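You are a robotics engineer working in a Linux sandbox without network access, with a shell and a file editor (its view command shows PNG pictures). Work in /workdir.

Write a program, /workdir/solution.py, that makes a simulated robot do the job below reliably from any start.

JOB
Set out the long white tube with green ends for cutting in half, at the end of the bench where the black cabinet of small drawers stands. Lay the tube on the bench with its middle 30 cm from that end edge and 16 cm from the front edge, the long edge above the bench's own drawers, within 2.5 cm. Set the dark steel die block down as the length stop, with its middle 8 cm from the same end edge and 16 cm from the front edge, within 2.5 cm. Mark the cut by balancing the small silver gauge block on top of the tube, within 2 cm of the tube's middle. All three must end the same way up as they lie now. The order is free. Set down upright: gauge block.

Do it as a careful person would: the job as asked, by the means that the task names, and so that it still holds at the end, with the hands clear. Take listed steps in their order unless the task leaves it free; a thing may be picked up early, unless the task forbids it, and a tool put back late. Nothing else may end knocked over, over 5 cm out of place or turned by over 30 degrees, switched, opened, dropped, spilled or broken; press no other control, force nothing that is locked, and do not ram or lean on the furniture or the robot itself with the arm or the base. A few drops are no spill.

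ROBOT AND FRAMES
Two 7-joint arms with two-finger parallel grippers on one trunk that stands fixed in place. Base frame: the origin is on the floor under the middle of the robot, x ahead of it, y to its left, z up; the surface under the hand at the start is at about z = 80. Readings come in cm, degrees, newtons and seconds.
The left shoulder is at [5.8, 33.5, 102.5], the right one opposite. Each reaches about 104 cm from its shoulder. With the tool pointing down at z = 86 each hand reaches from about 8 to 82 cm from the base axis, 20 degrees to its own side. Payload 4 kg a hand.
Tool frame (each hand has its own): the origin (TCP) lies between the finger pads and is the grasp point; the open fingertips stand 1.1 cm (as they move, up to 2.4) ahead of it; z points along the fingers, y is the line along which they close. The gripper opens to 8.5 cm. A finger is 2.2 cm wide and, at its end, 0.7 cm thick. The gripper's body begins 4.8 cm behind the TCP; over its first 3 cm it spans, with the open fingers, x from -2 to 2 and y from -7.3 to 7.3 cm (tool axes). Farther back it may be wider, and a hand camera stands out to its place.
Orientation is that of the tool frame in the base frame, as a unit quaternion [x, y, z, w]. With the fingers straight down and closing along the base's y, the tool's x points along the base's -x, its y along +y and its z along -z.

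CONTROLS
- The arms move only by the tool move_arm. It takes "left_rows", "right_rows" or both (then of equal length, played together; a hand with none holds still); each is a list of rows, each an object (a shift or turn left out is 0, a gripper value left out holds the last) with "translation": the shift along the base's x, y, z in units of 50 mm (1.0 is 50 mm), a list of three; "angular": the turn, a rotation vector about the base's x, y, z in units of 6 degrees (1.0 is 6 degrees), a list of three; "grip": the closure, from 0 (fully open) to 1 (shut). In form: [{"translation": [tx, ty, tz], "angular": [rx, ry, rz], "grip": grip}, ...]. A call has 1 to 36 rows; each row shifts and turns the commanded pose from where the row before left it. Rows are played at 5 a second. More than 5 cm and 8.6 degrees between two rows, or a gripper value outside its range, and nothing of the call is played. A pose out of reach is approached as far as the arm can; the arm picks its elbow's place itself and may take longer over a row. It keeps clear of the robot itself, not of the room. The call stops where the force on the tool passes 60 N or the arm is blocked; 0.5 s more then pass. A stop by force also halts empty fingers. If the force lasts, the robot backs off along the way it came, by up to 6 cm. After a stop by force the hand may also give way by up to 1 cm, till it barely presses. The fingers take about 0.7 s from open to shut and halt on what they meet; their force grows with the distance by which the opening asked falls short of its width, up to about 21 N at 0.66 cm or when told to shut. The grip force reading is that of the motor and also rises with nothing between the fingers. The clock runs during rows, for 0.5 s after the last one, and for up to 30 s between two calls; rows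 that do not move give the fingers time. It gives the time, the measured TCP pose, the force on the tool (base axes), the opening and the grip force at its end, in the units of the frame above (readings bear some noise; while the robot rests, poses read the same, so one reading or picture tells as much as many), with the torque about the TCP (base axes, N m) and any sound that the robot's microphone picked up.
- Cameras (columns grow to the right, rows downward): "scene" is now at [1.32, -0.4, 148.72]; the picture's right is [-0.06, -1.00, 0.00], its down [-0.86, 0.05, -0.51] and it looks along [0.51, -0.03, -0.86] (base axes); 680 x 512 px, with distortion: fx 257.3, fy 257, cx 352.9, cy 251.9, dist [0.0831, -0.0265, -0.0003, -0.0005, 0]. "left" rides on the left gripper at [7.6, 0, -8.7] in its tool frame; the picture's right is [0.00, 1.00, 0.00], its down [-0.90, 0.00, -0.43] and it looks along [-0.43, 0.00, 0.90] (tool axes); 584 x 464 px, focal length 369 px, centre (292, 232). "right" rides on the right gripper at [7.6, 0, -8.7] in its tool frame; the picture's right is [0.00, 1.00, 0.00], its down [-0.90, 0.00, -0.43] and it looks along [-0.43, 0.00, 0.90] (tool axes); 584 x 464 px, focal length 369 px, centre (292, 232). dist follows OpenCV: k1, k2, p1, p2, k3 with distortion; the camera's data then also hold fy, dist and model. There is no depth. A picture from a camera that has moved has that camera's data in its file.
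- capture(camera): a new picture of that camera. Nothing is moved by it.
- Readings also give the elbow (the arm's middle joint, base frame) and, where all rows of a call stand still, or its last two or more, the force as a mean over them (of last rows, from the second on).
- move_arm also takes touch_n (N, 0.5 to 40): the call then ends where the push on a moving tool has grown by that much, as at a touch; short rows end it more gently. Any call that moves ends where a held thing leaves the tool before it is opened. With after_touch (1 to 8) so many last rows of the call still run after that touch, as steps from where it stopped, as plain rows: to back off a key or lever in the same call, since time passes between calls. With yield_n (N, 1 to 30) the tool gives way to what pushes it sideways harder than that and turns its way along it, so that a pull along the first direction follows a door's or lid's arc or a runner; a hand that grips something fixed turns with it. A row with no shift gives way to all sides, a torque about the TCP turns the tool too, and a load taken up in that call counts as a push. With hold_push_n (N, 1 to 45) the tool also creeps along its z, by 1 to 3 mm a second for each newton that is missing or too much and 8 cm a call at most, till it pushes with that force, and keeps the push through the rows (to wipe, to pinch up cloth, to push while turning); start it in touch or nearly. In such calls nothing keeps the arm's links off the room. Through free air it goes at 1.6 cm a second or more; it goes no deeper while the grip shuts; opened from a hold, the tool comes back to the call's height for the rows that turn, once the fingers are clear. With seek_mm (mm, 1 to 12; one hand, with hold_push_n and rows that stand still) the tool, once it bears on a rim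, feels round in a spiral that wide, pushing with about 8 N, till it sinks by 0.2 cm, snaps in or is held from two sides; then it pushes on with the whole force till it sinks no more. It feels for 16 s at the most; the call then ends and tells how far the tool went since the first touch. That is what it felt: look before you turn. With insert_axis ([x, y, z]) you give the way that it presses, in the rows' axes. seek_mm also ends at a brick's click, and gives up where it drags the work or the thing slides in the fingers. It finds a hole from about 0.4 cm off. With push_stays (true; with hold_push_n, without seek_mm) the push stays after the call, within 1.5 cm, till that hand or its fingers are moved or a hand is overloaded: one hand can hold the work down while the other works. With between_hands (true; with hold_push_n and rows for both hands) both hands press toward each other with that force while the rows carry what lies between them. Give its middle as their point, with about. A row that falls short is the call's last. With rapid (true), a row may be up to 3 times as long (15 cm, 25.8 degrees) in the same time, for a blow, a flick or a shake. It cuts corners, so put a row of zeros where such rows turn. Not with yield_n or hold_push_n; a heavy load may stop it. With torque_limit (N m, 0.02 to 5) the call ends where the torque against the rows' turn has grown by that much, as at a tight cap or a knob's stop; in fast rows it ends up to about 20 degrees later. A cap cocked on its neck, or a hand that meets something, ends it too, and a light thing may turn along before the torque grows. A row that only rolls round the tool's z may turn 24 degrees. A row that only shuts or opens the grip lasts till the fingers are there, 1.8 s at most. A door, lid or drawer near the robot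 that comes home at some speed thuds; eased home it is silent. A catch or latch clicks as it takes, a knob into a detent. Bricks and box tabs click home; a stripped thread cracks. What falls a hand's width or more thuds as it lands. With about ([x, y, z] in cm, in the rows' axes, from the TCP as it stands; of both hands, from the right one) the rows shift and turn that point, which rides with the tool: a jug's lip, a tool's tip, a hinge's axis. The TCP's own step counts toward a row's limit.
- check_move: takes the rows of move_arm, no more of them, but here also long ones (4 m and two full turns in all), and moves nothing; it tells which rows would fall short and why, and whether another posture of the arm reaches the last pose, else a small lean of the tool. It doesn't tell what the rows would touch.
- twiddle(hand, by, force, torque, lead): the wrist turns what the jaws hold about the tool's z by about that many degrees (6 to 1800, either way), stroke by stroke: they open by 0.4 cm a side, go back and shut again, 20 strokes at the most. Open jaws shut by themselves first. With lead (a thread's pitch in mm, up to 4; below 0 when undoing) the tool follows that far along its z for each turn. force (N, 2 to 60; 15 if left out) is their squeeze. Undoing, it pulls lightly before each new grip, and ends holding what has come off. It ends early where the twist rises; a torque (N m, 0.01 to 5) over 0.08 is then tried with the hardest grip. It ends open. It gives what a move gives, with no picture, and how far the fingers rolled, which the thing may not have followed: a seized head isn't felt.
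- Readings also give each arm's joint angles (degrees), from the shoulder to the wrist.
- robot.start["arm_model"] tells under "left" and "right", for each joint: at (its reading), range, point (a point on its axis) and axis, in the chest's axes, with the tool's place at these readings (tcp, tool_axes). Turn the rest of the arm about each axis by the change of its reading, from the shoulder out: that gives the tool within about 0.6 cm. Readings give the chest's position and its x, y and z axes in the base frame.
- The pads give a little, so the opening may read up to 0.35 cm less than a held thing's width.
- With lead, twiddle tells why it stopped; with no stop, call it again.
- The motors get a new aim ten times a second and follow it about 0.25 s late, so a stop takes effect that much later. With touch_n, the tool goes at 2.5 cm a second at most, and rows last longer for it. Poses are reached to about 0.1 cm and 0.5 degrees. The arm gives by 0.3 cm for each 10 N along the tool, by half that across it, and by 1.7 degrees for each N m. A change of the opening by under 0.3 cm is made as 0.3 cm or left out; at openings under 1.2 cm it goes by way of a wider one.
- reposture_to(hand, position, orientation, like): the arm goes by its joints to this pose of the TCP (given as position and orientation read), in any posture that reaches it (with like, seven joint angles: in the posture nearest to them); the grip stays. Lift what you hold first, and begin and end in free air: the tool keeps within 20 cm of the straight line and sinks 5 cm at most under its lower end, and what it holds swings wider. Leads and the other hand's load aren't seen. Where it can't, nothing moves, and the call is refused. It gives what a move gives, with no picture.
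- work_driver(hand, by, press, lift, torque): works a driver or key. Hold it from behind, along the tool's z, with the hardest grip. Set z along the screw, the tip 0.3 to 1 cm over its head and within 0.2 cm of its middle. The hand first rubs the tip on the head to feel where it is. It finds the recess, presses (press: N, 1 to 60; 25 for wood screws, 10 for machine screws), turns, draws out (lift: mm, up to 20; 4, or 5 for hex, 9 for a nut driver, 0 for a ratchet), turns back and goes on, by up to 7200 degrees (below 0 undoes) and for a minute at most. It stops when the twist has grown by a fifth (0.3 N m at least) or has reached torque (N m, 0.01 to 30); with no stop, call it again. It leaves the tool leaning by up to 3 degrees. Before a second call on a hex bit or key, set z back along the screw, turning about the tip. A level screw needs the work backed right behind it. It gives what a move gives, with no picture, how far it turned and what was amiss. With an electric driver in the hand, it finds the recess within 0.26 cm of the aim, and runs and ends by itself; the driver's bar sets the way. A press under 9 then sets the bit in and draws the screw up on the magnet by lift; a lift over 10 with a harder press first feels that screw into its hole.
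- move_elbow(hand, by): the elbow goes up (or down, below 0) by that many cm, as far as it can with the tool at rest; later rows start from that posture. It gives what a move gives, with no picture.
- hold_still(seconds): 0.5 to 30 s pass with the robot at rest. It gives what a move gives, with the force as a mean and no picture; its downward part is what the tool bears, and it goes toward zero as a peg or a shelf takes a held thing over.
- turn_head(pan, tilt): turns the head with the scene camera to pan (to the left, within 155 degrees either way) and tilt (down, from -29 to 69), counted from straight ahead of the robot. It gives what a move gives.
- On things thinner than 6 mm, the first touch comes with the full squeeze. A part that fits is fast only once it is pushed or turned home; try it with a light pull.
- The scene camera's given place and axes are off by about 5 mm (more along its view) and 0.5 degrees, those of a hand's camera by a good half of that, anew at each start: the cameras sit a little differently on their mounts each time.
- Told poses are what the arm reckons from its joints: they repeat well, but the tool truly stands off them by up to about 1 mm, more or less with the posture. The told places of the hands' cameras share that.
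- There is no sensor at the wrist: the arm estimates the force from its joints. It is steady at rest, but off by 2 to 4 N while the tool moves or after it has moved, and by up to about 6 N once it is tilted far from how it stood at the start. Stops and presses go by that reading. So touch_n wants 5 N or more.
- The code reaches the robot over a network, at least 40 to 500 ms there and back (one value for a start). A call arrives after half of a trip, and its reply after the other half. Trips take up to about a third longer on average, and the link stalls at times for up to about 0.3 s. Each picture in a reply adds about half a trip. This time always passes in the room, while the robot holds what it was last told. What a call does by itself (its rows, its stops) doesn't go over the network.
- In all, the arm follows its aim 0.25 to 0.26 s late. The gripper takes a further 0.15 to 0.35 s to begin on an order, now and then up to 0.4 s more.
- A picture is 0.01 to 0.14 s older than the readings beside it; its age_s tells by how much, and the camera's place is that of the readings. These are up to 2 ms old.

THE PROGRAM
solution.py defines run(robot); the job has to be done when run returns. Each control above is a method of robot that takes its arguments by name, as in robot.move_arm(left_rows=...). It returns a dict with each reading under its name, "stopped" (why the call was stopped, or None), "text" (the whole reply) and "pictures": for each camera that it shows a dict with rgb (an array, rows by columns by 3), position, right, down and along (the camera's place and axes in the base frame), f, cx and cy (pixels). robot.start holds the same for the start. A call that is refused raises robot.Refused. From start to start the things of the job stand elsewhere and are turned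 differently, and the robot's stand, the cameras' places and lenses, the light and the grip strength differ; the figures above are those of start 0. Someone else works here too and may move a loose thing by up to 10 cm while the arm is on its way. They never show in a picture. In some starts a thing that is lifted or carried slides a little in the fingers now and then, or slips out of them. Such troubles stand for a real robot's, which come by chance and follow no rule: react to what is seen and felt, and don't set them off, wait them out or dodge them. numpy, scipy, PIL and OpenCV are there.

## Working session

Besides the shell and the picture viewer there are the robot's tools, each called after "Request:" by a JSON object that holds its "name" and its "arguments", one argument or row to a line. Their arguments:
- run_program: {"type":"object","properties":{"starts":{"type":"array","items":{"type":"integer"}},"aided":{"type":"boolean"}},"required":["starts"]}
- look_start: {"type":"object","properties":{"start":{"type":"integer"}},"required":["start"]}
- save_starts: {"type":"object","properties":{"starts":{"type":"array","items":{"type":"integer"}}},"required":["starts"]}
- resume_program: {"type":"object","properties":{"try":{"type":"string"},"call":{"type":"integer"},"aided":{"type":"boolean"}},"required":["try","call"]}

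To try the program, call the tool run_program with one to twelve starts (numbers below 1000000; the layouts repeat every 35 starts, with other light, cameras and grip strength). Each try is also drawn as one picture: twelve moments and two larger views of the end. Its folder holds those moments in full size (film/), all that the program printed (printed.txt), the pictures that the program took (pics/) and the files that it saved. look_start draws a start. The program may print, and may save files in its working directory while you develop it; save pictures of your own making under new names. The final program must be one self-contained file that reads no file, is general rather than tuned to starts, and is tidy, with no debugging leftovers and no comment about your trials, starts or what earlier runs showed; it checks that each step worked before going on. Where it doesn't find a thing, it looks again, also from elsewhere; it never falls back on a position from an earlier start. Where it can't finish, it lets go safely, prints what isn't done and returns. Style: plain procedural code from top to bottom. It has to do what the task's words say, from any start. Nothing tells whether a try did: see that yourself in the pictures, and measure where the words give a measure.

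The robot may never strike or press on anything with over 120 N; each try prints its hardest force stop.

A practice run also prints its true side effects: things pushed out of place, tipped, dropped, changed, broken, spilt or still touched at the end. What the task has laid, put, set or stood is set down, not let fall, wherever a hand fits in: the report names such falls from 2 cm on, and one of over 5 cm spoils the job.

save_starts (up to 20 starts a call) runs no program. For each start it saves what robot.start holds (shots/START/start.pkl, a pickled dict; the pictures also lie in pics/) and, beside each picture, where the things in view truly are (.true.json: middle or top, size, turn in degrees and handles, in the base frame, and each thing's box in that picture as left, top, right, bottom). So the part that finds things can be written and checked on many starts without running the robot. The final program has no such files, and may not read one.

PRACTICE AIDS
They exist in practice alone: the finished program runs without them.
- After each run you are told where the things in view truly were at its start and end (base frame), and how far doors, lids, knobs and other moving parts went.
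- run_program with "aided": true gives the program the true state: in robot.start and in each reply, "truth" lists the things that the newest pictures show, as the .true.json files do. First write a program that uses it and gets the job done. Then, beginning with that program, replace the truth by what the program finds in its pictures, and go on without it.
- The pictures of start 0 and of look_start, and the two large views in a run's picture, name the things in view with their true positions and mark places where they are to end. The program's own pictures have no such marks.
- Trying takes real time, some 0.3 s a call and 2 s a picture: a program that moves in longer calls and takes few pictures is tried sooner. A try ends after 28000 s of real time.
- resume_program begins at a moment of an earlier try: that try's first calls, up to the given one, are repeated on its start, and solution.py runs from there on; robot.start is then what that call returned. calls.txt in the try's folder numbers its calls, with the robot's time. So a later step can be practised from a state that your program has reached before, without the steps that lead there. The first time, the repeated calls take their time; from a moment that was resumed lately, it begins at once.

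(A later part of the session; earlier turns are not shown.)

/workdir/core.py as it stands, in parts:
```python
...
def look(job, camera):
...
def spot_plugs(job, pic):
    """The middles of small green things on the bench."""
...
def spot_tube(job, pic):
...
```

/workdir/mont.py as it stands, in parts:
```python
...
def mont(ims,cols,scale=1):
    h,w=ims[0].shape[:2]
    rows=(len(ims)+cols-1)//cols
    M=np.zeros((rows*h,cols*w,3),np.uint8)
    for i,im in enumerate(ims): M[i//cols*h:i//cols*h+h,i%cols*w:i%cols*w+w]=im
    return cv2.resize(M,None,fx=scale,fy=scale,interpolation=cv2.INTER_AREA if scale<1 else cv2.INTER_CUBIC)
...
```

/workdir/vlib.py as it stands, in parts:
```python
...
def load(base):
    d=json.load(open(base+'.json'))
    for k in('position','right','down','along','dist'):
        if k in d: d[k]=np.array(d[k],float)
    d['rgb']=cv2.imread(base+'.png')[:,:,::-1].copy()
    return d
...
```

```bash
cd /workdir && wc -l core.py && cat core.py
```

```text
787 core.py
"""Sets out a tube for cutting: the tube, a die as the length stop, a gauge block as the cut mark.

Lengths are in cm and angles in degrees. A pose is (xy, yaw) in the base frame, yaw being the
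direction of a thing's long side. Bench places are (from the front edge, from the end edge).
"""
import cv2
import numpy as np
from scipy.spatial.transform import Rotation

BENCH_Z = 80.0
SIZE = {"tube": (27.2, 2.2, 1.4), "die": (6.0, 4.0, 1.6), "block": (3.5, 1.8, 2.0)}  # die: its base
HEIGHT = {"tube": 1.4, "die": 3.8, "block": 2.0}
TUBE_TOP = BENCH_Z + HEIGHT["tube"]
PLUG_SPAN = 26.2  # between the middles of the tube's green ends
GOAL = {"tube": (16.0, 30.0), "die": (16.0, 8.0)}
GOAL_TOLERANCE = 1.4
MARK_TOLERANCE = (1.2, 0.6)  # of the block, along and across the tube
SEARCH_PLACES = [(27, 14), (42, 27), (27, 50), (27, 32), (14, 14), (14, 36), (42, 10), (42, 48), (24, 62)]
SPARE_PLACES = [(28, 50), (28, 32), (28, 14), (6, 52)]
ATTEMPTS = 8

SIDE = {"left": 1, "right": -1}
SHOULDER = {"left": np.array([5.8, 33.5]), "right": np.array([5.8, -33.5])}
REACH = 67.0  # from the shoulder, with the tool pointing down
FULL_OPEN = 8.5
GRASP_HEIGHT = 2.7  # of the TCP over a thing's foot: the fingertips stay 0.3 above it
HOVER_Z = BENCH_Z + 8.5
VIEW_Z = BENCH_Z + 23.0
CABINET_ROOM = 11.0  # what the upright hand needs in front of the cabinet
CARRY_GAP = 1.7  # a thing that slides down in the fingers still clears what is under it
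TOUCH_N = 6.0


class Unfinished(Exception):
    """The job cannot be carried on."""


# ---------------------------------------------------------------- geometry

def heading(yaw):
    return np.array([np.cos(np.radians(yaw)), np.sin(np.radians(yaw))])


def frame(yaw):
    return np.array([heading(yaw), heading(yaw + 90)])


def wrap(angle, period):
    return (angle + period / 2) % period - period / 2


def lifted(xy, z):
    xy = np.asarray(xy, float)
    return np.concatenate([xy, np.full(xy.shape[:-1] + (1,), z)], -1)


def grid(centre, half_x, half_y, step):
    xs = np.linspace(-half_x, half_x, int(round(2 * half_x / step)) + 1)
    ys = np.linspace(-half_y, half_y, int(round(2 * half_y / step)) + 1)
    return np.stack(np.meshgrid(xs, ys, indexing="ij"), -1) + centre


def distance_to(points, size, pose):
    """Distance of each point from a rectangle."""
    local = np.abs((points - pose[0]) @ frame(pose[1]).T) - np.array(size[:2]) / 2
    return np.linalg.norm(np.maximum(local, 0), axis=-1)


def gap(size, pose, other_size, other_pose):
    """Room between two rectangles."""
    points = grid((0, 0), size[0] / 2, size[1] / 2, 0.4) @ frame(pose[1]) + pose[0]
    return distance_to(points, other_size, other_pose).min()


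def from_bench(job, place):
    return job["corner"] + np.asarray(place, float) @ frame(job["turn"])


def to_bench(job, xy):
    return (xy - job["corner"]) @ frame(job["turn"]).T


# ---------------------------------------------------------------- pictures

def project(pic, points):
    d = points - pic["position"]
    depth = np.maximum(d @ pic["along"], 1e-3)
    x, y = d @ pic["right"] / depth, d @ pic["down"] / depth
    if "dist" in pic:
        k1, k2, p1, p2, k3 = pic["dist"]
        r = np.minimum(x * x + y * y, 3.0)
        gain = 1 + r * (k1 + r * (k2 + r * k3))
        x, y = (x * gain + 2 * p1 * x * y + p2 * (r + 2 * x * x),
                y * gain + 2 * p2 * x * y + p1 * (r + 2 * y * y))
    return np.stack([pic["cx"] + pic["f"] * x, pic["cy"] + pic.get("fy", pic["f"]) * y], -1)


def sample(pic, layer, points):
    """A layer of the picture at a two-dimensional array of points in space; 0 outside it."""
    uv = np.clip(project(pic, points), -50, 5000).astype(np.float32)
    return cv2.remap(pic[layer], uv[..., 0], uv[..., 1], cv2.INTER_LINEAR)


def prepare(pic, fingers=()):
    """Adds layers: colour, brightness, what the fingers leave free, and the slope of sharp edges."""
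    pic = dict(pic)
    pic["colour"] = cv2.GaussianBlur(np.asarray(pic["rgb"], np.float32), (0, 0), 0.7)
    pic["grey"] = np.asarray(pic["rgb"], np.float32).mean(2)
    pic["free"] = np.zeros(pic["grey"].shape, np.float32)
    pic["free"][3:-3, 3:-3] = 1
    for corners in fingers:
        cv2.fillConvexPoly(pic["free"], cv2.convexHull(project(pic, corners).astype(np.int32)), 0)
    level = np.log(pic["grey"] + 25)
    sharp = cv2.GaussianBlur(level, (0, 0), 0.9) - cv2.GaussianBlur(level, (0, 0), 2.5)
    slope = np.dstack([cv2.Sobel(sharp, cv2.CV_32F, 1, 0), cv2.Sobel(sharp, cv2.CV_32F, 0, 1)]) / 8
    pic["slope"] = slope * pic["free"][..., None]
    return pic


def look(job, camera):
    pic = job["robot"].capture(camera=camera)["pictures"][camera]
    if camera == "scene":
        return prepare(pic)
    axes = tool_rotation(job, camera).as_matrix()
    half = job["state"][camera + "_width"] / 2
    boxes = [((half - 0.3, half + 1.4), (-3.0, 2.7 - 0.066 * half ** 2)), ((half - 0.3, 7.6), (-5.0, -1.5))]
    fingers = [np.array([[x, side * y, z] for x in (-1.5, 1.5) for y in ys for z in zs]) @ axes.T + tcp(job, camera)
               for side in (-1, 1) for ys, zs in boxes]
    return prepare(pic, fingers)


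def spot_corner(pic, centre, half, step):
    """Where the white top's front and right edges meet, and the bench's turn, against the green floor."""
    cells = grid(centre, half, half, step)
    red, green, blue = np.moveaxis(sample(pic, "colour", lifted(cells, BENCH_Z)), -1, 0)
    floor = (green > 1.3 * red + 3) & (green > 1.1 * blue)
    top = (red > 0.75 * green) & (blue > 0.7 * green) & (red > 0.4 * np.percentile(red, 98)) & (red > 40)
    front = cells[4:-4][floor[:-8] & top[8:]]
    end = cells[:, 4:-4][floor[:, :-8] & top[:, 8:]]
    if min(len(front), len(end)) == 0:
        return None
    best = None
    for turn in np.arange(-25, 25.1, 0.25):
        counts, offsets = [], []
        for points, normal in ((front, heading(turn)), (end, heading(turn + 90))):
            along = np.sort(points @ normal)
            inside = np.searchsorted(along, along + 7 * step) - np.arange(len(along))
            first = inside.argmax()
            counts.append(inside[first])
            offsets.append(along[first:first + inside[first]].mean())
        if best is None or sum(counts) > sum(best[0]):
            best = counts, offsets, turn
    counts, offsets, turn = best
    if min(counts) < 400:
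        return None
    return np.array(offsets) @ frame(turn), turn


def spot_cabinet(job, pic, across, half):
    """How far from the front edge the cabinet's black foot lies, around this distance from the end edge."""
    places = grid((50, across), 20, half, 0.1)
    points = lifted(from_bench(job, places), BENCH_Z)
    grey, free = sample(pic, "grey", points), sample(pic, "free", points) > 0.99
    if not free.any():
        return None
    dark = (free & (grey < 0.3 * np.percentile(grey[free], 90))).sum(1)
    rows = np.flatnonzero((dark > 0.7 * free.sum(1)) & (dark > 100))
    return places[rows[0], 0, 0] if len(rows) else None


def on_work_area(job, xy):
    place = to_bench(job, xy)
    return (place[..., 0] > 0.3) & (place[..., 0] < job["cabinet"] - 0.5) & (place[..., 1] > 0.3) & (place[..., 1] < 80)


def spot_plugs(job, pic):
    """The middles of small green things on the bench."""
    step = 0.1
    cells = grid(from_bench(job, (30, 38)), 32, 42, step)
    points = lifted(cells, BENCH_Z + HEIGHT["tube"] / 2)
    red, green, blue = np.moveaxis(sample(pic, "colour", points), -1, 0)
    hidden = sample(pic, "free", points) < 0.99
    mask = (green > 1.45 * red + 8) & (green > 1.1 * blue) & (green > 45) & on_work_area(job, cells)
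    count, labels, stats, _ = cv2.connectedComponentsWithStats(mask.astype(np.uint8))
    plugs = []
    for label in range(1, count):
        if 0.8 < stats[label, cv2.CC_STAT_AREA] * step ** 2 < 10 and stats[label, 2:4].max() * step < 5:
            blob = labels == label
            if hidden[blob].mean() < 0.1:
                plugs.append(cells[blob].mean(0))
    return plugs


def spot_tube(job, pic):
    plugs = spot_plugs(job, pic)
    pairs = [(abs(np.linalg.norm(a - b) - PLUG_SPAN), a, b) for i, a in enumerate(plugs) for b in plugs[:i]]
    misfit, a, b = min(pairs, key=lambda pair: pair[0], default=(np.inf, None, None))
    if misfit > 1.8:
        return None
    return (a + b) / 2, np.degrees(np.arctan2(*(b - a)[::-1]))


def saturate(strength):
    return strength / (strength + 0.008)


def rectangles(pic, size, floor, centre, radius):
    """Poses at which the top face of a box may lie, the likeliest first."""
    step = 0.1
    length, width, height = size
    cells = grid(centre, radius + length, radius + length, step)
    points = lifted(cells, floor + height)
    slope, pixels = sample(pic, "slope", points), project(pic, points)
    ways = [project(pic, points + shift) - pixels for shift in ([step, 0, 0], [0, step, 0])]
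    slope = np.dstack([(slope * way).sum(-1) / (np.linalg.norm(way, axis=-1) + 1e-9) for way in ways])
    best, best_yaw = np.zeros(slope.shape[:2]), np.zeros(slope.shape[:2])
    for yaw in range(0, 180, 5):
        score = 0.0
        for turn, extent, offset in ((yaw, length, width / 2), (yaw + 90, width, length / 2)):
            along, normal = frame(turn)
            reach = int(0.42 * extent / step)
            kernel = np.zeros((2 * reach + 1, 2 * reach + 1), np.float32)
            for t in range(-reach, reach + 1):
                kernel[tuple(np.round(reach + t * along).astype(int))] += 1 / (2 * reach + 1)
            line = saturate(np.abs(cv2.filter2D((slope @ normal).astype(np.float32), -1, kernel)))
            line = cv2.dilate(line, np.ones((2, 2), np.uint8))
            shift = np.round(normal * offset / step).astype(int)
            score = score + (np.roll(line, shift, (0, 1)) + np.roll(line, -shift, (0, 1))) / 4
        best_yaw[score > best] = yaw
        best = np.maximum(best, score)
    peak = (best == cv2.dilate(best, np.ones((7, 7), np.uint8))) & (best > 0.3)
    peak &= np.abs(cells - centre).max(-1) <= radius
    order = np.argsort(-best[peak])
    return list(zip(cells[peak][order], best_yaw[peak][order]))


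def edge_score(pic, size, floor, centres, yaw):
    """How well the visible edges of a box at each of these centres lie on sharp edges, from 0 to 1."""
    length, width, height = size
    a, b = heading(yaw) * length / 2, heading(yaw + 90) * width / 2
    corners = [a + b, b - a, -a - b, a - b]
    middle = centres.mean(0)
    scores, weights = [], []
    for p, q in zip(corners, corners[1:] + corners[:1]):
        eye = pic["position"] - lifted(middle + (p + q) / 2, floor)
        edges = [(floor + height, 1.0)]
        if eye[:2] @ (p + q) / np.linalg.norm(p + q) * height / eye[2] > 0.25:
            edges.append((floor, 0.4))
        line = p + np.linspace(0.08, 0.92, int(np.linalg.norm(q - p) / 0.15))[:, None] * (q - p)
        for z, weight in edges:
            ends = project(pic, lifted(middle + np.array([p, q]), z))
            normal = (ends[1] - ends[0])[::-1] * [1, -1]
            across = sample(pic, "slope", lifted(centres[:, None] + line, z)) @ (normal / np.linalg.norm(normal))
            scores.append(saturate(np.mean([np.abs(half.mean(1)) for half in np.array_split(across, 2, 1)], 0)))
            weights.append(weight)
    return np.average(scores, 0, weights)


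def line_across(pic, size, floor, pose):
    """The strongest sharp line that crosses the top face of a box, from 0 to 1."""
    length, width, height = size
    face = lifted(grid((0, 0), length / 2 - 0.45, 0.3 * width, 0.04) @ frame(pose[1]) + pose[0], floor + height)
    way = np.diff(project(pic, face[[0, -1], face.shape[1] // 2]), axis=0)[0]
    return saturate(np.abs((sample(pic, "slope", face) @ (way / np.linalg.norm(way))).mean(1)).max())


def fit_box(pic, size, floor, pose):
    xy, yaw = pose
    for reach, step, turns in ((0.3, 0.075, (-6, -3, 0, 3, 6)), (0.06, 0.03, (-2, -1, 0, 1, 2))):
        centres = grid(xy, reach, reach, step).reshape(-1, 2)
        scores = np.array([edge_score(pic, size, floor, centres, yaw + turn) for turn in turns])
        i, j = np.unravel_index(scores.argmax(), scores.shape)
        xy, yaw = centres[j], yaw + turns[i]
    return scores.max(), (xy, yaw)


def looks_right(pic, kind, floor, pose):
    """Both steel things are grey, and the die is darker than what lies around it."""
    length, width, height = SIZE[kind]
    face = grid((0, 0), length / 2 - 0.2, width / 2 - 0.2, 0.2) @ frame(pose[1])
    points = lifted(face + pose[0], floor + height)
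    colour = sample(pic, "colour", points).reshape(-1, 3)
    if sample(pic, "free", points).mean() < 0.85 or np.mean(np.ptp(colour, axis=1) > 0.3 * colour.max(1) + 12) > 0.15:
        return False
    around = sample(pic, "grey", lifted(2.5 * face + pose[0], floor))
    return kind != "die" or np.median(colour) < 0.8 * np.percentile(around, 75)


def spot_box(job, pic, kind, centre, radius, floor=BENCH_Z):
    others = [(SIZE[name], pose) for name, pose in job["seen"].items() if name != kind and floor == BENCH_Z]
    if kind == "die":
        others = []
    fits = []
    for pose in rectangles(pic, SIZE[kind], floor, centre, radius):
        clear = all(distance_to(pose[0], *other) > 0.5 for other in others)
        if clear and on_work_area(job, pose[0]) and looks_right(pic, kind, floor, pose):
            score, pose = fit_box(pic, SIZE[kind], floor, pose)
            if kind == "block":
                score -= max(0, line_across(pic, SIZE[kind], floor, pose) - 0.55)
            fits.append((score, pose))
            if len(fits) == 8:
                break
    score, pose = max(fits, key=lambda fit: fit[0], default=(0, None))
    job["score"] = score  # DEV
    return pose if score > (0.76 if kind == "die" else 0.6) else None


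def spot(job, pic, kind, centre, radius):
    return spot_tube(job, pic) if kind == "tube" else spot_box(job, pic, kind, centre, radius)


# ---------------------------------------------------------------- arms

def tcp(job, hand):
    return np.array(job["state"][hand + "_position"], float)


def tool_rotation(job, hand):
    return Rotation.from_quat(job["state"][hand + "_orientation"])


def attitude(job, hand):
    """The tool's yaw and its forward lean. At yaw 0 it closes along y, its camera toward the robot."""
    _, y, z = tool_rotation(job, hand).as_matrix().T
    middle = 90 * SIDE[hand]
    yaw = middle + wrap(np.degrees(np.arctan2(-y[0], y[1])) - middle, 360)
    return yaw, np.degrees(np.arctan2(z[:2] @ heading(yaw), -z[2]))


def wrist_yaw(hand, yaw):
    """Of the two tool yaws that close along the same line, the one within the wrist's range."""
    middle = 75 * SIDE[hand]
    return middle + wrap(yaw - middle, 180)


def follow(job, hand, path, opening=None, **options):
    """Plays a path of (x, y, z, yaw, lean), one entry a row. Tells whether it ran to its end."""
    position, rotation = tcp(job, hand), tool_rotation(job, hand)
    rows = []
< truncated lines 342-430 >
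...turn
    raise Unfinished("the bench's edges could not be measured")


def find(job, kind, first=0):
    """Looks for a thing where it was last seen, then all over this end of the bench."""
    places = [from_bench(job, place) for place in SEARCH_PLACES[first:] + SEARCH_PLACES[:first]]
    if kind in job["seen"]:
        last = job["seen"][kind][0]
        places = [last] + sorted(places, key=lambda xy: np.linalg.norm(xy - last))
    for xy in places:
        pose = spot(job, view(job, xy), kind, xy, 16)
        if pose:
            job["seen"][kind] = pose
            return pose
    raise Unfinished(f"the {kind} was not found")


def inspect_tube(job):
    """Measures the tube, and the block if it is on top, from both sides, which cancels the camera's error."""
    tubes, marks = [], []
    xy, yaw = job["seen"]["tube"]
    turns = sorted((0, 180), key=lambda turn: abs(turn - attitude(job, "left")[0]))
    for turn in turns[::-1]:
        travel(job, "left", lifted(xy, HOVER_Z + 4), wrap(yaw - 90, 180) + turn)
        pic = look(job, "left")
        tube = spot_tube(job, pic)
        if tube is None or np.linalg.norm(tube[0] - xy) > 2:
            return False
        tubes.append([*tube[0], yaw + wrap(tube[1] - yaw, 180)])
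        block = spot_box(job, pic, "block", tube[0], 6, TUBE_TOP)
        if block and abs((block[0] - tube[0]) @ heading(tube[1] + 90)) < 1.2:
            marks.append((block[0] - tube[0], block[1]))
    x, y, yaw = np.mean(tubes, 0)
    job["seen"]["tube"] = (np.array([x, y]), yaw)
    job["block_floor"] = BENCH_Z
    if marks:
        job["seen"]["block"] = (np.array([x, y]) + np.mean([mark[0] for mark in marks], 0), marks[0][1])
        job["block_floor"] = TUBE_TOP
    return True


def tube_ends_from_head(job):
    """The tube's green ends as the head sees them, for telling whether it has moved."""
    return [plug for plug in spot_plugs(job, look(job, "scene"))
            if distance_to(plug, SIZE["tube"], job["seen"]["tube"]) < 12]


# ---------------------------------------------------------------- handling

def others(job, kind):
    return {name: pose for name, pose in job["seen"].items() if name != kind}


def floor_of(job, kind):
    return job["block_floor"] if kind == "block" else BENCH_Z


def opening_for(across):
    return min(across + 2.4, FULL_OPEN)


def plan_grasp(job, hand, kind):
    """The grasp whose fingers have most room: its place, the tool's yaw, and the thing's width there."""
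    xy, yaw = job["seen"][kind]
    length, width, _ = SIZE[kind]
    choices = [(yaw, width, shift) for shift in (0, 0.2 * length, -0.2 * length)]
    if kind != "tube":
        choices += [(yaw + 90, length, shift) for shift in (0, 0.3 * width, -0.3 * width)]
    obstacles = others(job, kind) if floor_of(job, kind) == BENCH_Z else {}
    plans = []
    for turn, across, shift in choices:
        turn = wrist_yaw(hand, turn)
        place = xy + shift * heading(turn)
        sweep = (2.2, opening_for(across) + 1.6)
        room = min([gap(sweep, (place, turn), SIZE[name], pose) for name, pose in obstacles.items()] + [0.5])
        plans.append((room, place, turn, across))
    return max(plans, key=lambda plan: plan[0])[1:]


def within_reach(job, hand, xy):
    return to_bench(job, xy)[0] < job["cabinet"] - CABINET_ROOM and np.linalg.norm(xy - SHOULDER[hand]) < REACH


def draw_tube_forward(job, hand):
    """Slides the tube away from the cabinet with the open fingertips, to where it can be gripped."""
    lean = 25
    xy, yaw = job["seen"]["tube"]
    yaw = wrap(yaw - 90, 180)
    travel(job, hand, lifted(xy - 6 * heading(yaw), HOVER_Z + 2), yaw, lean)
    pic = look(job, hand)
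    pose = spot_tube(job, pic)
    if pose is None:
        return
    job["seen"]["tube"] = pose
    if np.linalg.norm(pose[0] - xy) > 2.5:
        return
    xy, yaw = pose[0], wrap(pose[1] - 90, 180)
    place = to_bench(job, xy)
    job["cabinet"] = spot_cabinet(job, pic, np.clip(place[1], 22, 38), 10) or job["cabinet"]
    ahead = heading(yaw)
    pull = next((d for d in range(30) if within_reach(job, hand, xy - d * ahead)), 15) + 2.5
    behind = np.clip(job["cabinet"] - place[0] - 2.9, 0.0, 2.4)  # of the fingertips' lower edge
    hook = lifted(xy + (behind + 0.55) * ahead, BENCH_Z + 1.95)
    way_in = lifted(np.sin(np.radians(lean)) * ahead, -np.cos(np.radians(lean)))
    if not move(job, hand, hook - 3 * way_in, yaw, lean, pace=1.5):
        return
    hooked = move(job, hand, hook, yaw, lean, pace=0.3, touch_n=TOUCH_N)
    options = {"touch_n": 15} if hooked else {"hold_push_n": TOUCH_N}
    move(job, hand, tcp(job, hand) - lifted((pull + hooked) * ahead, 0), yaw, lean, pace=0.5, **options)
    move(job, hand, tcp(job, hand) + lifted(0.5 * ahead, 0) - 4 * way_in, yaw, lean, pace=1.0)
    job["seen"]["tube"] = (xy - pull * ahead, pose[1])


def hover_over_tube(job, hand):
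    """Measures the tube from close by, turns the hand across it, and checks that it still lies there."""
    xy, yaw = job["seen"]["tube"]
    travel(job, hand, lifted(xy, HOVER_Z + 4), wrap(yaw - 90, 180))
    pose = spot_tube(job, look(job, hand))
    if pose is None:
        return None
    job["seen"]["tube"] = pose
    place, yaw, across = plan_grasp(job, hand, "tube")
    if not within_reach(job, hand, pose[0]) or not travel(job, hand, lifted(place, HOVER_Z), yaw):
        return None
    far_end = pose[0] + PLUG_SPAN / 2 * heading(yaw)
    if np.linalg.norm(far_end - place) < PLUG_SPAN / 2 + 1:
        misses = [np.abs(frame(yaw) @ (plug - far_end)) for plug in spot_plugs(job, look(job, hand))]
        if not any(along < 2.5 and aside < 1.5 for along, aside in misses):
            return None
    return place, yaw, across


def hover_over_box(job, hand, kind):
    """Goes over the die or the block till a close look agrees with the look before."""
    for _ in range(4):
        before = job["seen"][kind]
        place, yaw, _ = plan_grasp(job, hand, kind)
        if not travel(job, hand, lifted(place, HOVER_Z), yaw):
            return None
        pose = spot_box(job, look(job, hand), kind, before[0], 11, floor_of(job, kind))
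        if pose is None:
            return None
        job["seen"][kind] = pose
        place, new_yaw, across = plan_grasp(job, hand, kind)
        if np.linalg.norm(pose[0] - before[0]) < 1.2 and abs(wrap(new_yaw - yaw, 180)) < 12:
            return place, yaw + wrap(new_yaw - yaw, 180), across
    return None


def pick(job, hand, kind):
    """Closes the hand on the thing and tells whether it holds it."""
    grasp = hover_over_tube(job, hand) if kind == "tube" else hover_over_box(job, hand, kind)
    if grasp is None:
        return False
    job["handled"] += 1
    place, yaw, across = grasp
    z = floor_of(job, kind) + GRASP_HEIGHT
    above = [*place, HOVER_Z - 1.5, yaw, 0]
    path = np.vstack([np.linspace([*tcp(job, hand), *attitude(job, hand)], above, 4)[1:],
                      np.linspace(above, [*place, z, yaw, 0], 10)[1:]])
    follow(job, hand, path, opening_for(across), touch_n=TOUCH_N)
    if tcp(job, hand)[2] > z + 0.3:
        rise(job, hand)
        return False
    if not across - 0.5 < set_opening(job, hand, 0) < across + 0.35:
        set_opening(job, hand, opening_for(across))
        rise(job, hand)
        return False
    xy, thing_yaw = job["seen"][kind]
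    job["held"] = {"hand": hand, "kind": kind, "across": across,
                   "ahead": (xy - tcp(job, hand)[:2]) @ heading(yaw), "turn": 90 * round((thing_yaw - yaw) / 90)}
    return True


def still_held(job):
    """Notes where the held thing is now. Where it has left the fingers, the hand rises clear of it."""
    held = job["held"]
    hand = held["hand"]
    yaw = attitude(job, hand)[0]
    job["seen"][held["kind"]] = (tcp(job, hand)[:2] + held["ahead"] * heading(yaw), yaw + held["turn"])
    width = job["state"][hand + "_width"]
    if width > held["across"] - 0.5:
        return True
    if width > 0.5:
        set_down(job, BENCH_Z)
    else:
        job["held"] = None
        rise(job, hand)
    return False


def squared_yaw(job, direction, period):
    """The nearest tool yaw within the wrist's range that is a whole number of periods from the direction."""
    hand = job["held"]["hand"]
    yaw = attitude(job, hand)[0]
    yaw += wrap(direction - yaw, period)
    return yaw + period * SIDE[hand] if yaw * SIDE[hand] < -30 else yaw


def carry(job, goal, goal_yaw):
    """Carries the held thing's middle straight to the goal, low, but above whatever lies in between."""
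    held = job["held"]
    hand, kind = held["hand"], held["kind"]
    start, yaw = tcp(job, hand), attitude(job, hand)[0]
    xy = start[:2] + held["ahead"] * heading(yaw)
    count = int(max(np.linalg.norm(goal - xy) / 0.9, abs(goal_yaw - yaw) / 4)) + 2
    poses = np.linspace([*xy, yaw], [*goal, goal_yaw], count)
    size = np.array(SIZE[kind][:2]) + [0.6, 2.0]
    under = [max([HEIGHT[name] for name, other in others(job, kind).items()
                  if gap(size, (pose[:2], pose[2] + held["turn"]), SIZE[name], other) < 1.0] + [0]) for pose in poses]
    rows_apart = np.abs(np.arange(count)[:, None] - np.arange(count))
    heights = BENCH_Z + GRASP_HEIGHT + CARRY_GAP + (under - 0.5 * np.maximum(rows_apart - 1, 0)).max(1)
    path = [[*(pose[:2] - held["ahead"] * heading(pose[2])), z, pose[2], 0] for pose, z in zip(poses, heights)]
    lift = np.linspace([*start, yaw, 0], path[0], int(abs(heights[0] - start[2]) / 0.5) + 2)
    arrived = follow(job, hand, np.vstack([lift[1:], path[1:]]))
    if not still_held(job):
        return False
    if not arrived:
        set_down(job, BENCH_Z)
    return arrived


def lower(job, floor):
    """Lowers the held thing and tells whether something bears it at the floor's height or above."""
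    hand = job["held"]["hand"]
    z = floor + GRASP_HEIGHT
    for _ in range(3):
        before = tcp(job, hand)[2]
        shift_height(job, hand, z - 0.6, pace=0.2, touch_n=TOUCH_N)
        if tcp(job, hand)[2] < z + 0.25 or before - tcp(job, hand)[2] < 0.15:
            break
    return tcp(job, hand)[2] > z - 0.4


def let_go(job):
    held, job["held"] = job["held"], None
    if job["state"][held["hand"] + "_width"] > 0.5:
        set_opening(job, held["hand"], opening_for(held["across"]))
    rise(job, held["hand"])


def set_down(job, floor):
    lower(job, floor)
    let_go(job)


def beside(job, kind, goal, yaw, distance):
    """Where to wait for the last stretch, which comes at the goal square to the given direction."""
    across = heading(yaw + 90)
    return goal + np.clip((job["seen"][kind][0] - goal) @ across, -distance, distance) * across


# ---------------------------------------------------------------- the job

def in_place(job, kind):
    xy, yaw = job["seen"][kind]
    if kind == "block":
        middle, direction = job["seen"]["tube"]
        return job["block_floor"] == TUBE_TOP and (np.abs(frame(direction) @ (xy - middle)) < MARK_TOLERANCE).all()
    straight = kind == "die" or abs(wrap(yaw - job["turn"] - 90, 180)) < 8
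    return straight and np.linalg.norm(to_bench(job, xy) - GOAL[kind]) < GOAL_TOLERANCE


def goal_pose(job, kind):
    return from_bench(job, GOAL[kind]), job["turn"] + 90


def in_the_way(job, name, kind):
    size = (SIZE["die"][0],) * 2 if kind == "die" else SIZE[kind]
    return gap(size, goal_pose(job, kind), SIZE[name], job["seen"][name]) < 2.0


def put_block_aside(job):
    spares = [from_bench(job, place) for place in SPARE_PLACES]
    goal = max(spares, key=lambda xy: min([distance_to(xy, SIZE[name], pose)
                                           for name, pose in others(job, "block").items()] + [7]))
    if job["block_floor"] == BENCH_Z:
        find(job, "block")
    hand = hand_for((job["seen"]["block"][0] + goal) / 2)
    picked = pick(job, hand, "block")
    job["block_floor"] = BENCH_Z
    if picked and carry(job, goal, attitude(job, hand)[0]):
        set_down(job, BENCH_Z)


def set_out(job, kind):
    """Brings the die or the tube to its place, and tells whether a look has found it there."""
    goal, direction = goal_pose(job, kind)
    for _ in range(ATTEMPTS):
        xy, _ = find(job, kind)
        if in_place(job, kind):
            return True
        hand = hand_for((xy + goal) / 2)
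        if in_the_way(job, "block", kind) or (kind == "tube" and job["block_floor"] == TUBE_TOP):
            put_block_aside(job)
        elif in_the_way(job, "die" if kind == "tube" else "tube", kind):
            return False
        elif kind == "tube" and not within_reach(job, hand, xy):
            draw_tube_forward(job, hand)
        elif pick(job, hand, kind):
            yaw = squared_yaw(job, direction, 180 if kind == "tube" else 90)
            stops = [beside(job, kind, goal, direction, 8), goal] if kind == "tube" else [goal]
            if all(carry(job, stop, yaw) for stop in stops):
                set_down(job, BENCH_Z)
    return False


def mark_cut(job):
    """Balances the block on the tube's middle, and tells whether a look has found it there."""
    for _ in range(ATTEMPTS):
        if not inspect_tube(job):
            return False
        if in_place(job, "block"):
            return True
        middle, direction = job["seen"]["tube"]
        if job["block_floor"] == BENCH_Z:
            find(job, "block")
        ends = tube_ends_from_head(job)
        picked = pick(job, "left", "block")
        job["block_floor"] = BENCH_Z
        if not picked:
            continue
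        yaw = squared_yaw(job, direction, 180)
        waiting = beside(job, "block", middle, direction, 4.5)
        if not carry(job, waiting, yaw):
            continue
        now = tube_ends_from_head(job)
        look(job, "left")  # DEV
        if ends and now and min(np.linalg.norm(a - b) for a in ends for b in now) > 0.8:
            set_down(job, BENCH_Z)
        elif carry(job, middle, yaw):
            if lower(job, TUBE_TOP):
                let_go(job)
            elif carry(job, middle + 4.5 * heading(job["turn"]), yaw):
                set_down(job, BENCH_Z)
    return False


def run(robot):
    job = {"robot": robot, "state": robot.start, "seen": {}, "held": None, "block_floor": BENCH_Z, "handled": 0}
    undone = ["die", "tube", "block"]
    try:
        measure_bench(job)
        for first, kind in enumerate(undone):
            find(job, kind, first)
        for _ in range(4):
            handled = job["handled"]
            undone = [kind for kind in ("die", "tube") if not set_out(job, kind)]
            if "tube" in undone or not mark_cut(job):
                undone.append("block")
            if not undone and job["handled"] == handled:
                break
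    except (Unfinished, robot.Refused) as reason:
        print(f"Stopped: {reason}")
        if job["held"]:
            set_down(job, BENCH_Z)
    park(job, "left")
    park(job, "right")
    print("Not in place: " + ", ".join(undone) if undone else "All three things are in place.")
```

```bash
cd /workdir && cat devtail.py mk.sh mont.py vlib.py t1.py; ls runs
```

```text
# ================= development logging
import pickle as _pk
_run = run
_NAMES = {"tube": "shipping tube", "die": "crimp die", "block": "gauge block"}
_T = {}
_N = [0]
class _Proxy:
    def __init__(s, r):
        s._r = r; s.start = r.start; s.Refused = r.Refused; s._note(r.start); s.last = r.start
    def _note(s, rep):
        for t in rep.get("truth") or []:
            if t["name"] in _NAMES.values():
                o = _T.get(t["name"])
                if o is None or o["centre"] != t["centre"] or o["yaw"] != t["yaw"]:
                    print("   TRUE", t["name"], t["centre"], t["yaw"], "tilt", t.get("tilt"), t.get("foot_top_z"))
            _T[t["name"]] = t
    def __getattr__(s, name):
        def f(**kw):
            rep = getattr(s._r, name)(**kw); _N[0] += 1
            if name == "move_arm":
                h = "left" if "left_rows" in kw else "right"
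                print(f"#{_N[0]} t={rep['time']} {h} n={len(kw[h+'_rows'])}", {k: v for k, v in kw.items() if 'rows' not in k} or '', rep[h+"_position"], "w", rep[h+"_width"], "gf", rep[h+"_grip_force"], "F", rep[h+"_ft_force"], (rep["stopped"] or "")[:70].replace("the force on the tool changed by","TOUCH"), [ (k,v) for k,v in rep.items() if 'sound' in k or 'heard' in k or 'short' in k] or '')
            s._note(rep)
            if "time" in rep: s.last = rep
            if name == "capture":
                c = kw["camera"]; p = dict(rep["pictures"][c]); p["rgb"] = cv2.imencode(".png", p["rgb"])[1]
                _pk.dump({"pic": p, "cam": c, "state": {k: v for k, v in s.last.items() if k not in ("pictures", "truth")}, "truth": {k: v for k, v in _T.items() if 'drawer' not in k}, "fresh": [t["name"] for t in rep.get("truth") or []]}, open(f"cap_{_N[0]:03d}.pkl", "wb"))
            return rep
        return f
def _err(kind, pose):
    t = _T.get(_NAMES[kind])
    if pose is None: return "None"
    s = f"{np.round(pose[0], 2)} {pose[1]:.1f}"
    return s + (f" err {np.round(pose[0] - t['centre'][:2], 2)} {wrap(pose[1] - t['yaw'], 180):.1f}" if t else "")
def _wrapf(name, show):
    g = globals()[name]
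    def f(*a, **k):
        r = g(*a, **k); print(f"  >#{_N[0]} {name}", show(a, r)); return r
    globals()[name] = f
_wrapf("spot_box", lambda a, r: f"{a[2]} {_err(a[2], r)} score {a[0].get('score', 0):.2f}")
_wrapf("spot_tube", lambda a, r: _err("tube", r))
for _n in ("spot_corner", "spot_cabinet", "lower", "carry", "pick", "inspect_tube", "tube_ends_from_head"):
    if _n in globals(): _wrapf(_n, lambda a, r: r)
def run(robot):
    _run(_Proxy(robot))
cat core.py devtail.py > solution.py
import cv2,pickle,sys,numpy as np
def mont(ims,cols,scale=1):
    h,w=ims[0].shape[:2]
    rows=(len(ims)+cols-1)//cols
    M=np.zeros((rows*h,cols*w,3),np.uint8)
    for i,im in enumerate(ims): M[i//cols*h:i//cols*h+h,i%cols*w:i%cols*w+w]=im
    return cv2.resize(M,None,fx=scale,fy=scale,interpolation=cv2.INTER_AREA if scale<1 else cv2.INTER_CUBIC)
if __name__=='__main__':
    cam=sys.argv[1]; out=sys.argv[2]; cols=int(sys.argv[3]); sc=float(sys.argv[4])
    ims=[]
    for s in sys.argv[5:]:
        im=pickle.load(open(f'shots/{s}/start.pkl','rb'))['pictures'][cam]['rgb'][:,:,::-1].copy()
        cv2.putText(im,s,(5,25),0,0.9,(0,255,255),2)
        ims.append(im)
    cv2.imwrite(out,mont(ims,cols,sc))
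import numpy as np, cv2, json, pickle
def load(base):
    d=json.load(open(base+'.json'))
    for k in('position','right','down','along','dist'):
        if k in d: d[k]=np.array(d[k],float)
    d['rgb']=cv2.imread(base+'.png')[:,:,::-1].copy()
    return d
def project(p,P):
    d=np.asarray(P,float)-p['position']
    z=np.maximum(d@p['along'],1e-3); x=d@p['right']/z; y=d@p['down']/z
    if 'dist' in p:
        k1,k2,p1,p2,k3=p['dist']; r=np.minimum(x*x+y*y,3.0); g=1+r*(k1+r*(k2+r*k3))
        x,y=x*g+2*p1*x*y+p2*(r+2*x*x), y*g+p1*(r+2*y*y)+2*p2*x*y
    return np.stack([p['cx']+p['f']*x,p['cy']+p.get('fy',p['f'])*y],-1)
def back(p,uv,z):
    uv=np.asarray(uv,float).reshape(-1,2)
    K=np.array([[p['f'],0,p['cx']],[0,p.get('fy',p['f']),p['cy']],[0,0,1]])
    n=cv2.undistortPoints(uv.reshape(-1,1,2),K,p.get('dist',np.zeros(5))).reshape(-1,2)
    d=n[:,:1]*p['right']+n[:,1:]*p['down']+p['along']
    return p['position']+d*((z-p['position'][2])/d[:,2])[:,None]
def ortho(p,x0,x1,y0,y1,z,res):
    X,Y=np.meshgrid(np.arange(x1,x0,-res),np.arange(y1,y0,-res),indexing='ij')
    uv=project(p,np.stack([X,Y,np.full_like(X,z)],-1)).astype(np.float32)
    return cv2.remap(p['rgb'],uv[...,0],uv[...,1],cv2.INTER_LINEAR)
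from vis import *
import pickle,json,time,sys
def truth(s):
    T={}
    for c in ['scene','left','right']:
        for t in json.load(open(f'shots/{s}/pics/000_{c}.true.json'))['things']: T.setdefault(t['name'],t)
    return T
def startpic(s,h):
    d=pickle.load(open(f'shots/{s}/start.pkl','rb'))
    return prepare(d['pictures'][h],np.array(d[h+'_position']),Rotation.from_quat(d[h+'_orientation']).as_matrix(),d[h+'_width'])
if __name__=='__main__':
  for kind,h,n in (('block','left','gauge block'),('die','right','crimp die')):
    for s in range(35):
        p=startpic(s,h); t=truth(s)[n]; c=np.array(t['centre'][:2]); t0=time.time()
        c0=c+[-3,0]
        cand=[k for k in rectangles(p,SIZE[kind],80,c0,18) if abs(k[0]-c0).max()<14][:12]
        R=sorted([refine(p,SIZE[kind],80,*k)+(i,) for i,k in enumerate(cand)],key=lambda r:-r[2])
        b=R[0]; o=[r for r in R if np.linalg.norm(r[0]-b[0])>1.5]
        print(kind,s,(b[0]-c).round(2),round((b[1]-t['yaw']+90)%180-90,1),'score %.2f rank %d second %.2f other %.2f'%(b[2],b[3],R[1][2],o[0][2] if o else 0),'%.2fs'%(time.time()-t0),project(p,np.array(t['centre'])).round())
002_start1
004_start22
005_start22
006_start0
006_start22
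007_start22
007_start3
007_start8
```

```bash
cd /workdir && sed -n 338,435p core.py
```

```text
    position, rotation = tcp(job, hand), tool_rotation(job, hand)
    rows = []
    for x, y, z, yaw, lean in path:
        target = Rotation.from_euler("yz", [180 - lean, yaw], degrees=True)
        row = {"translation": ((np.array([x, y, z]) - position) / 5).tolist(),
               "angular": ((target * rotation.inv()).as_rotvec(degrees=True) / 6).tolist()}
        if opening is not None:
            row["grip"] = 1 - opening / FULL_OPEN
        rows.append(row)
        position, rotation = np.array([x, y, z]), target
    for first in range(0, len(rows), 36):
        job["state"] = job["robot"].move_arm(**{hand + "_rows": rows[first:first + 36]}, **options)
        if job["state"]["stopped"]:
            return False
    return np.linalg.norm(tcp(job, hand) - position) < 0.7


def move(job, hand, position, yaw, lean=0.0, opening=None, pace=3.5, **options):
    """A straight move, at most pace cm a row."""
    start, end = np.array([*tcp(job, hand), *attitude(job, hand)]), np.array([*position, yaw, lean])
    count = int(max(np.linalg.norm((end - start)[:3]) / pace, np.linalg.norm((end - start)[3:]) / 7)) + 1
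    return follow(job, hand, np.linspace(start, end, count + 1)[1:], opening, **options)


def shift_height(job, hand, z, **options):
    yaw, lean = attitude(job, hand)
    return move(job, hand, lifted(tcp(job, hand)[:2], z), yaw, lean, **options)


def set_opening(job, hand, opening):
    job["state"] = job["robot"].move_arm(**{hand + "_rows": [{"grip": 1 - opening / FULL_OPEN}]})
    return job["state"][hand + "_width"]


def rise(job, hand):
    if tcp(job, hand)[2] < HOVER_Z - 1 and not shift_height(job, hand, HOVER_Z, pace=1.5):
        raise Unfinished(f"the {hand} hand cannot rise")


def park(job, hand):
    place = np.array([36, 42 * SIDE[hand], BENCH_Z + 28])
    if np.linalg.norm(tcp(job, hand) - place) > 2:
        rise(job, hand)
        if not move(job, hand, place, 30 * SIDE[hand], opening=FULL_OPEN):
            raise Unfinished(f"the {hand} hand cannot get out of the way")


def travel(job, hand, position, yaw, lean=0.0):
    """Takes an empty hand somewhere above the things, with the other hand out of its way."""
    park(job, "left" if hand == "right" else "right")
    rise(job, hand)
    return move(job, hand, position, yaw, lean, FULL_OPEN)


def hand_for(xy):
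    return "left" if xy[1] > 3 else "right"


def view(job, xy, hand=None):
    """A hand camera's picture of this place from well above, leaning where the place is far or near the cabinet."""
    hand = hand or hand_for(xy)
    far = to_bench(job, xy)[0] > job["cabinet"] - 16 or np.linalg.norm(xy - SHOULDER[hand]) > REACH - 6
    lean, back = (15, 12) if far else (0, 2)
    travel(job, hand, lifted(xy - back * heading(job["turn"]), VIEW_Z), job["turn"], lean)
    return look(job, hand)


# ---------------------------------------------------------------- finding things

def measure_bench(job):
    """Finds the bench's corner and the cabinet with the head, then measures the corner from close by."""
    park(job, "left")
    park(job, "right")
    for pan, tilt in ((0, 58), (-20, 52), (15, 65)):
        job["state"] = job["robot"].turn_head(pan=pan, tilt=tilt)
        pic = look(job, "scene")
        found = spot_corner(pic, (60, 0), 55, 0.25)
        if found:
            job["corner"], job["turn"] = found
            job["cabinet"] = spot_cabinet(job, pic, 30, 14)
            if job["cabinet"]:
                break
    else:
        raise Unfinished("the end of the bench with the cabinet was not found")
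    for place, z in (((13, 12), VIEW_Z), ((11, 18), VIEW_Z + 6), ((14, 8), VIEW_Z - 4)):
        travel(job, "right", lifted(from_bench(job, place), z), job["turn"], -18)
        found = spot_corner(look(job, "right"), job["corner"] + 12, 22, 0.1)
        if found and np.linalg.norm(found[0] - job["corner"]) < 4:
            job["cabinet"] -= to_bench(job, found[0])[0]
            job["corner"] = found[0]
            return
    raise Unfinished("the bench's edges could not be measured")


def find(job, kind, first=0):
    """Looks for a thing where it was last seen, then all over this end of the bench."""
    places = [from_bench(job, place) for place in SEARCH_PLACES[first:] + SEARCH_PLACES[:first]]
    if kind in job["seen"]:
```

```bash
cd /workdir && cat > caps.py <<'EOF'
import pickle,cv2,numpy as np,sys,glob
from mont import mont
def loadcap(f):
    d=pickle.load(open(f,'rb')); d['pic']['rgb']=cv2.imdecode(d['pic']['rgb'],cv2.IMREAD_COLOR); return d
if __name__=='__main__':
    out=sys.argv[1]; cols=int(sys.argv[2]); sc=float(sys.argv[3]); ims=[]
    for f in sys.argv[4:]:
        d=loadcap(f); im=cv2.resize(d['pic']['rgb'][:,:,::-1].copy(),(584,464)); cv2.putText(im,f[5:],(5,20),0,0.6,(0,0,255),2); ims.append(im)
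    cv2.imwrite(out,mont(ims,cols,sc))
EOF
ls runs/007_start3/; python3 caps.py view/a.png 2 1 runs/007_start3/cap_056.pkl runs/007_start3/cap_064.pkl; grep -n "spot_tube\|inspect" runs/007_start3/printed.txt | head -30
```

```text
calls.txt
cap_004.pkl
cap_006.pkl
cap_008.pkl
cap_010.pkl
cap_013.pkl
cap_016.pkl
cap_018.pkl
cap_020.pkl
cap_022.pkl
cap_030.pkl
cap_032.pkl
cap_034.pkl
cap_041.pkl
cap_043.pkl
cap_045.pkl
cap_054.pkl
cap_056.pkl
cap_059.pkl
cap_062.pkl
cap_064.pkl
cap_067.pkl
cap_070.pkl
cap_072.pkl
cap_075.pkl
cap_078.pkl
cap_080.pkl
film
film.png
pics
printed.txt
solution.py
13:  >#10 spot_tube [72.11 -1.36] -89.9 err [-0.09  0.34] 0.1
45:  >#32 spot_tube [72.23 -1.4 ] -89.8 err [0.03 0.3 ] 0.2
47:  >#34 spot_tube [72.31 -1.43] -89.9 err [0.11 0.27] 0.1
57:  >#41 spot_tube [61.64 -1.46] -89.7 err [0.04 0.24] 0.3
59:  >#43 spot_tube [61.72 -1.46] -89.7 err [0.12 0.24] 0.3
76:  >#54 spot_tube [41.56  5.29] 90.4 err [ 0.36 -0.11] -0.6
78:  >#56 spot_tube None
79:  >#56 inspect_tube False
85:  >#62 spot_tube [41.54  5.29] 90.4 err [ 0.34 -0.11] -0.6
87:  >#64 spot_tube None
88:  >#64 inspect_tube False
94:  >#70 spot_tube [41.54  5.22] 90.4 err [ 0.34 -0.18] -0.6
96:  >#72 spot_tube None
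97:  >#72 inspect_tube False
103:  >#78 spot_tube [41.56  5.31] 90.5 err [ 0.36 -0.09] -0.5
105:  >#80 spot_tube None
106:  >#80 inspect_tube False
```

View /workdir/view/a.png

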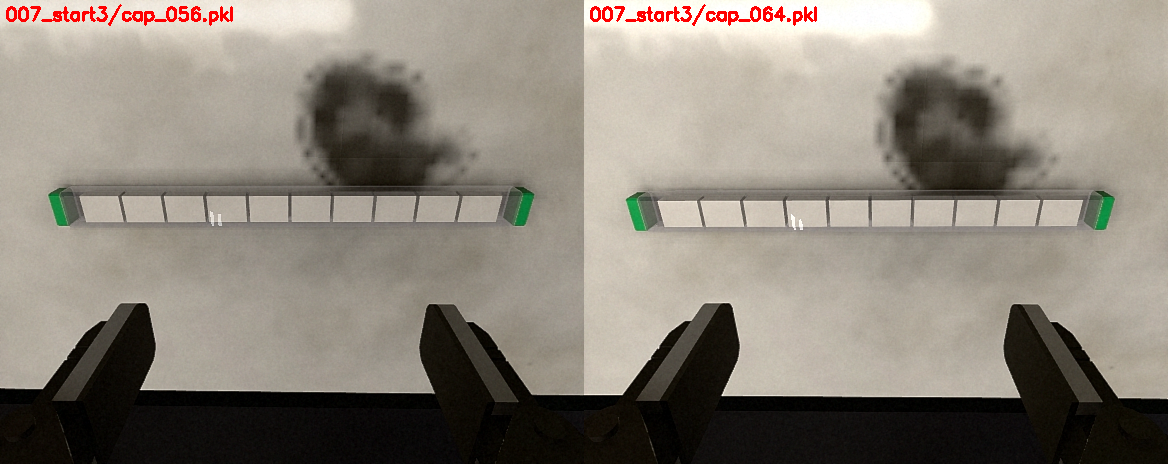

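```bash
cd /workdir && cat >> caps.py <<'EOF'
def jobfor(d, corner=None):
    import core
    T=d['truth']; c=np.array(T['tool bench top']['centre'][:2])-[35.5,110] if corner is None else np.array(corner,float)
    class R:
        def capture(s,camera): return {"pictures":{camera:d['pic']}}
    job={"robot":R(),"state":d['state'],"seen":{},"corner":c,"turn":0.0,"cabinet":53.8,"block_floor":80.0}
    return job, core.look(job,d['cam'])
EOF
python3 - <<'EOF'
from caps import *
import core
d=loadcap('runs/007_start3/cap_056.pkl')
print(d['truth'].keys())
job,pic=jobfor(d)
print(job['corner'])
pl=core.spot_plugs(job,pic); print(pl, np.linalg.norm(pl[0]-pl[1]) if len(pl)>1 else None)
print(core.spot_tube(job,pic))
print(d['truth']['shipping tube'])
print(pic['position'],pic['f'],pic['along'])
print(pic['rgb'][205,50:80])
EOF
```

```text
dict_keys(['shipping tube', 'tool bench', 'crimp die', 'gauge block', 'rag', 'oil can', 'tweezers', 'demagnetiser run button', 'press punch'])Traceback (most recent call last):
  File "<stdin>", line 5, in <module>
  File "/workdir/caps.py", line 12, in jobfor
    T=d['truth']; c=np.array(T['tool bench top']['centre'][:2])-[35.5,110] if corner is None else np.array(corner,float)
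                             ~^^^^^^^^^^^^^^^^^^
KeyError: 'tool bench top'
```

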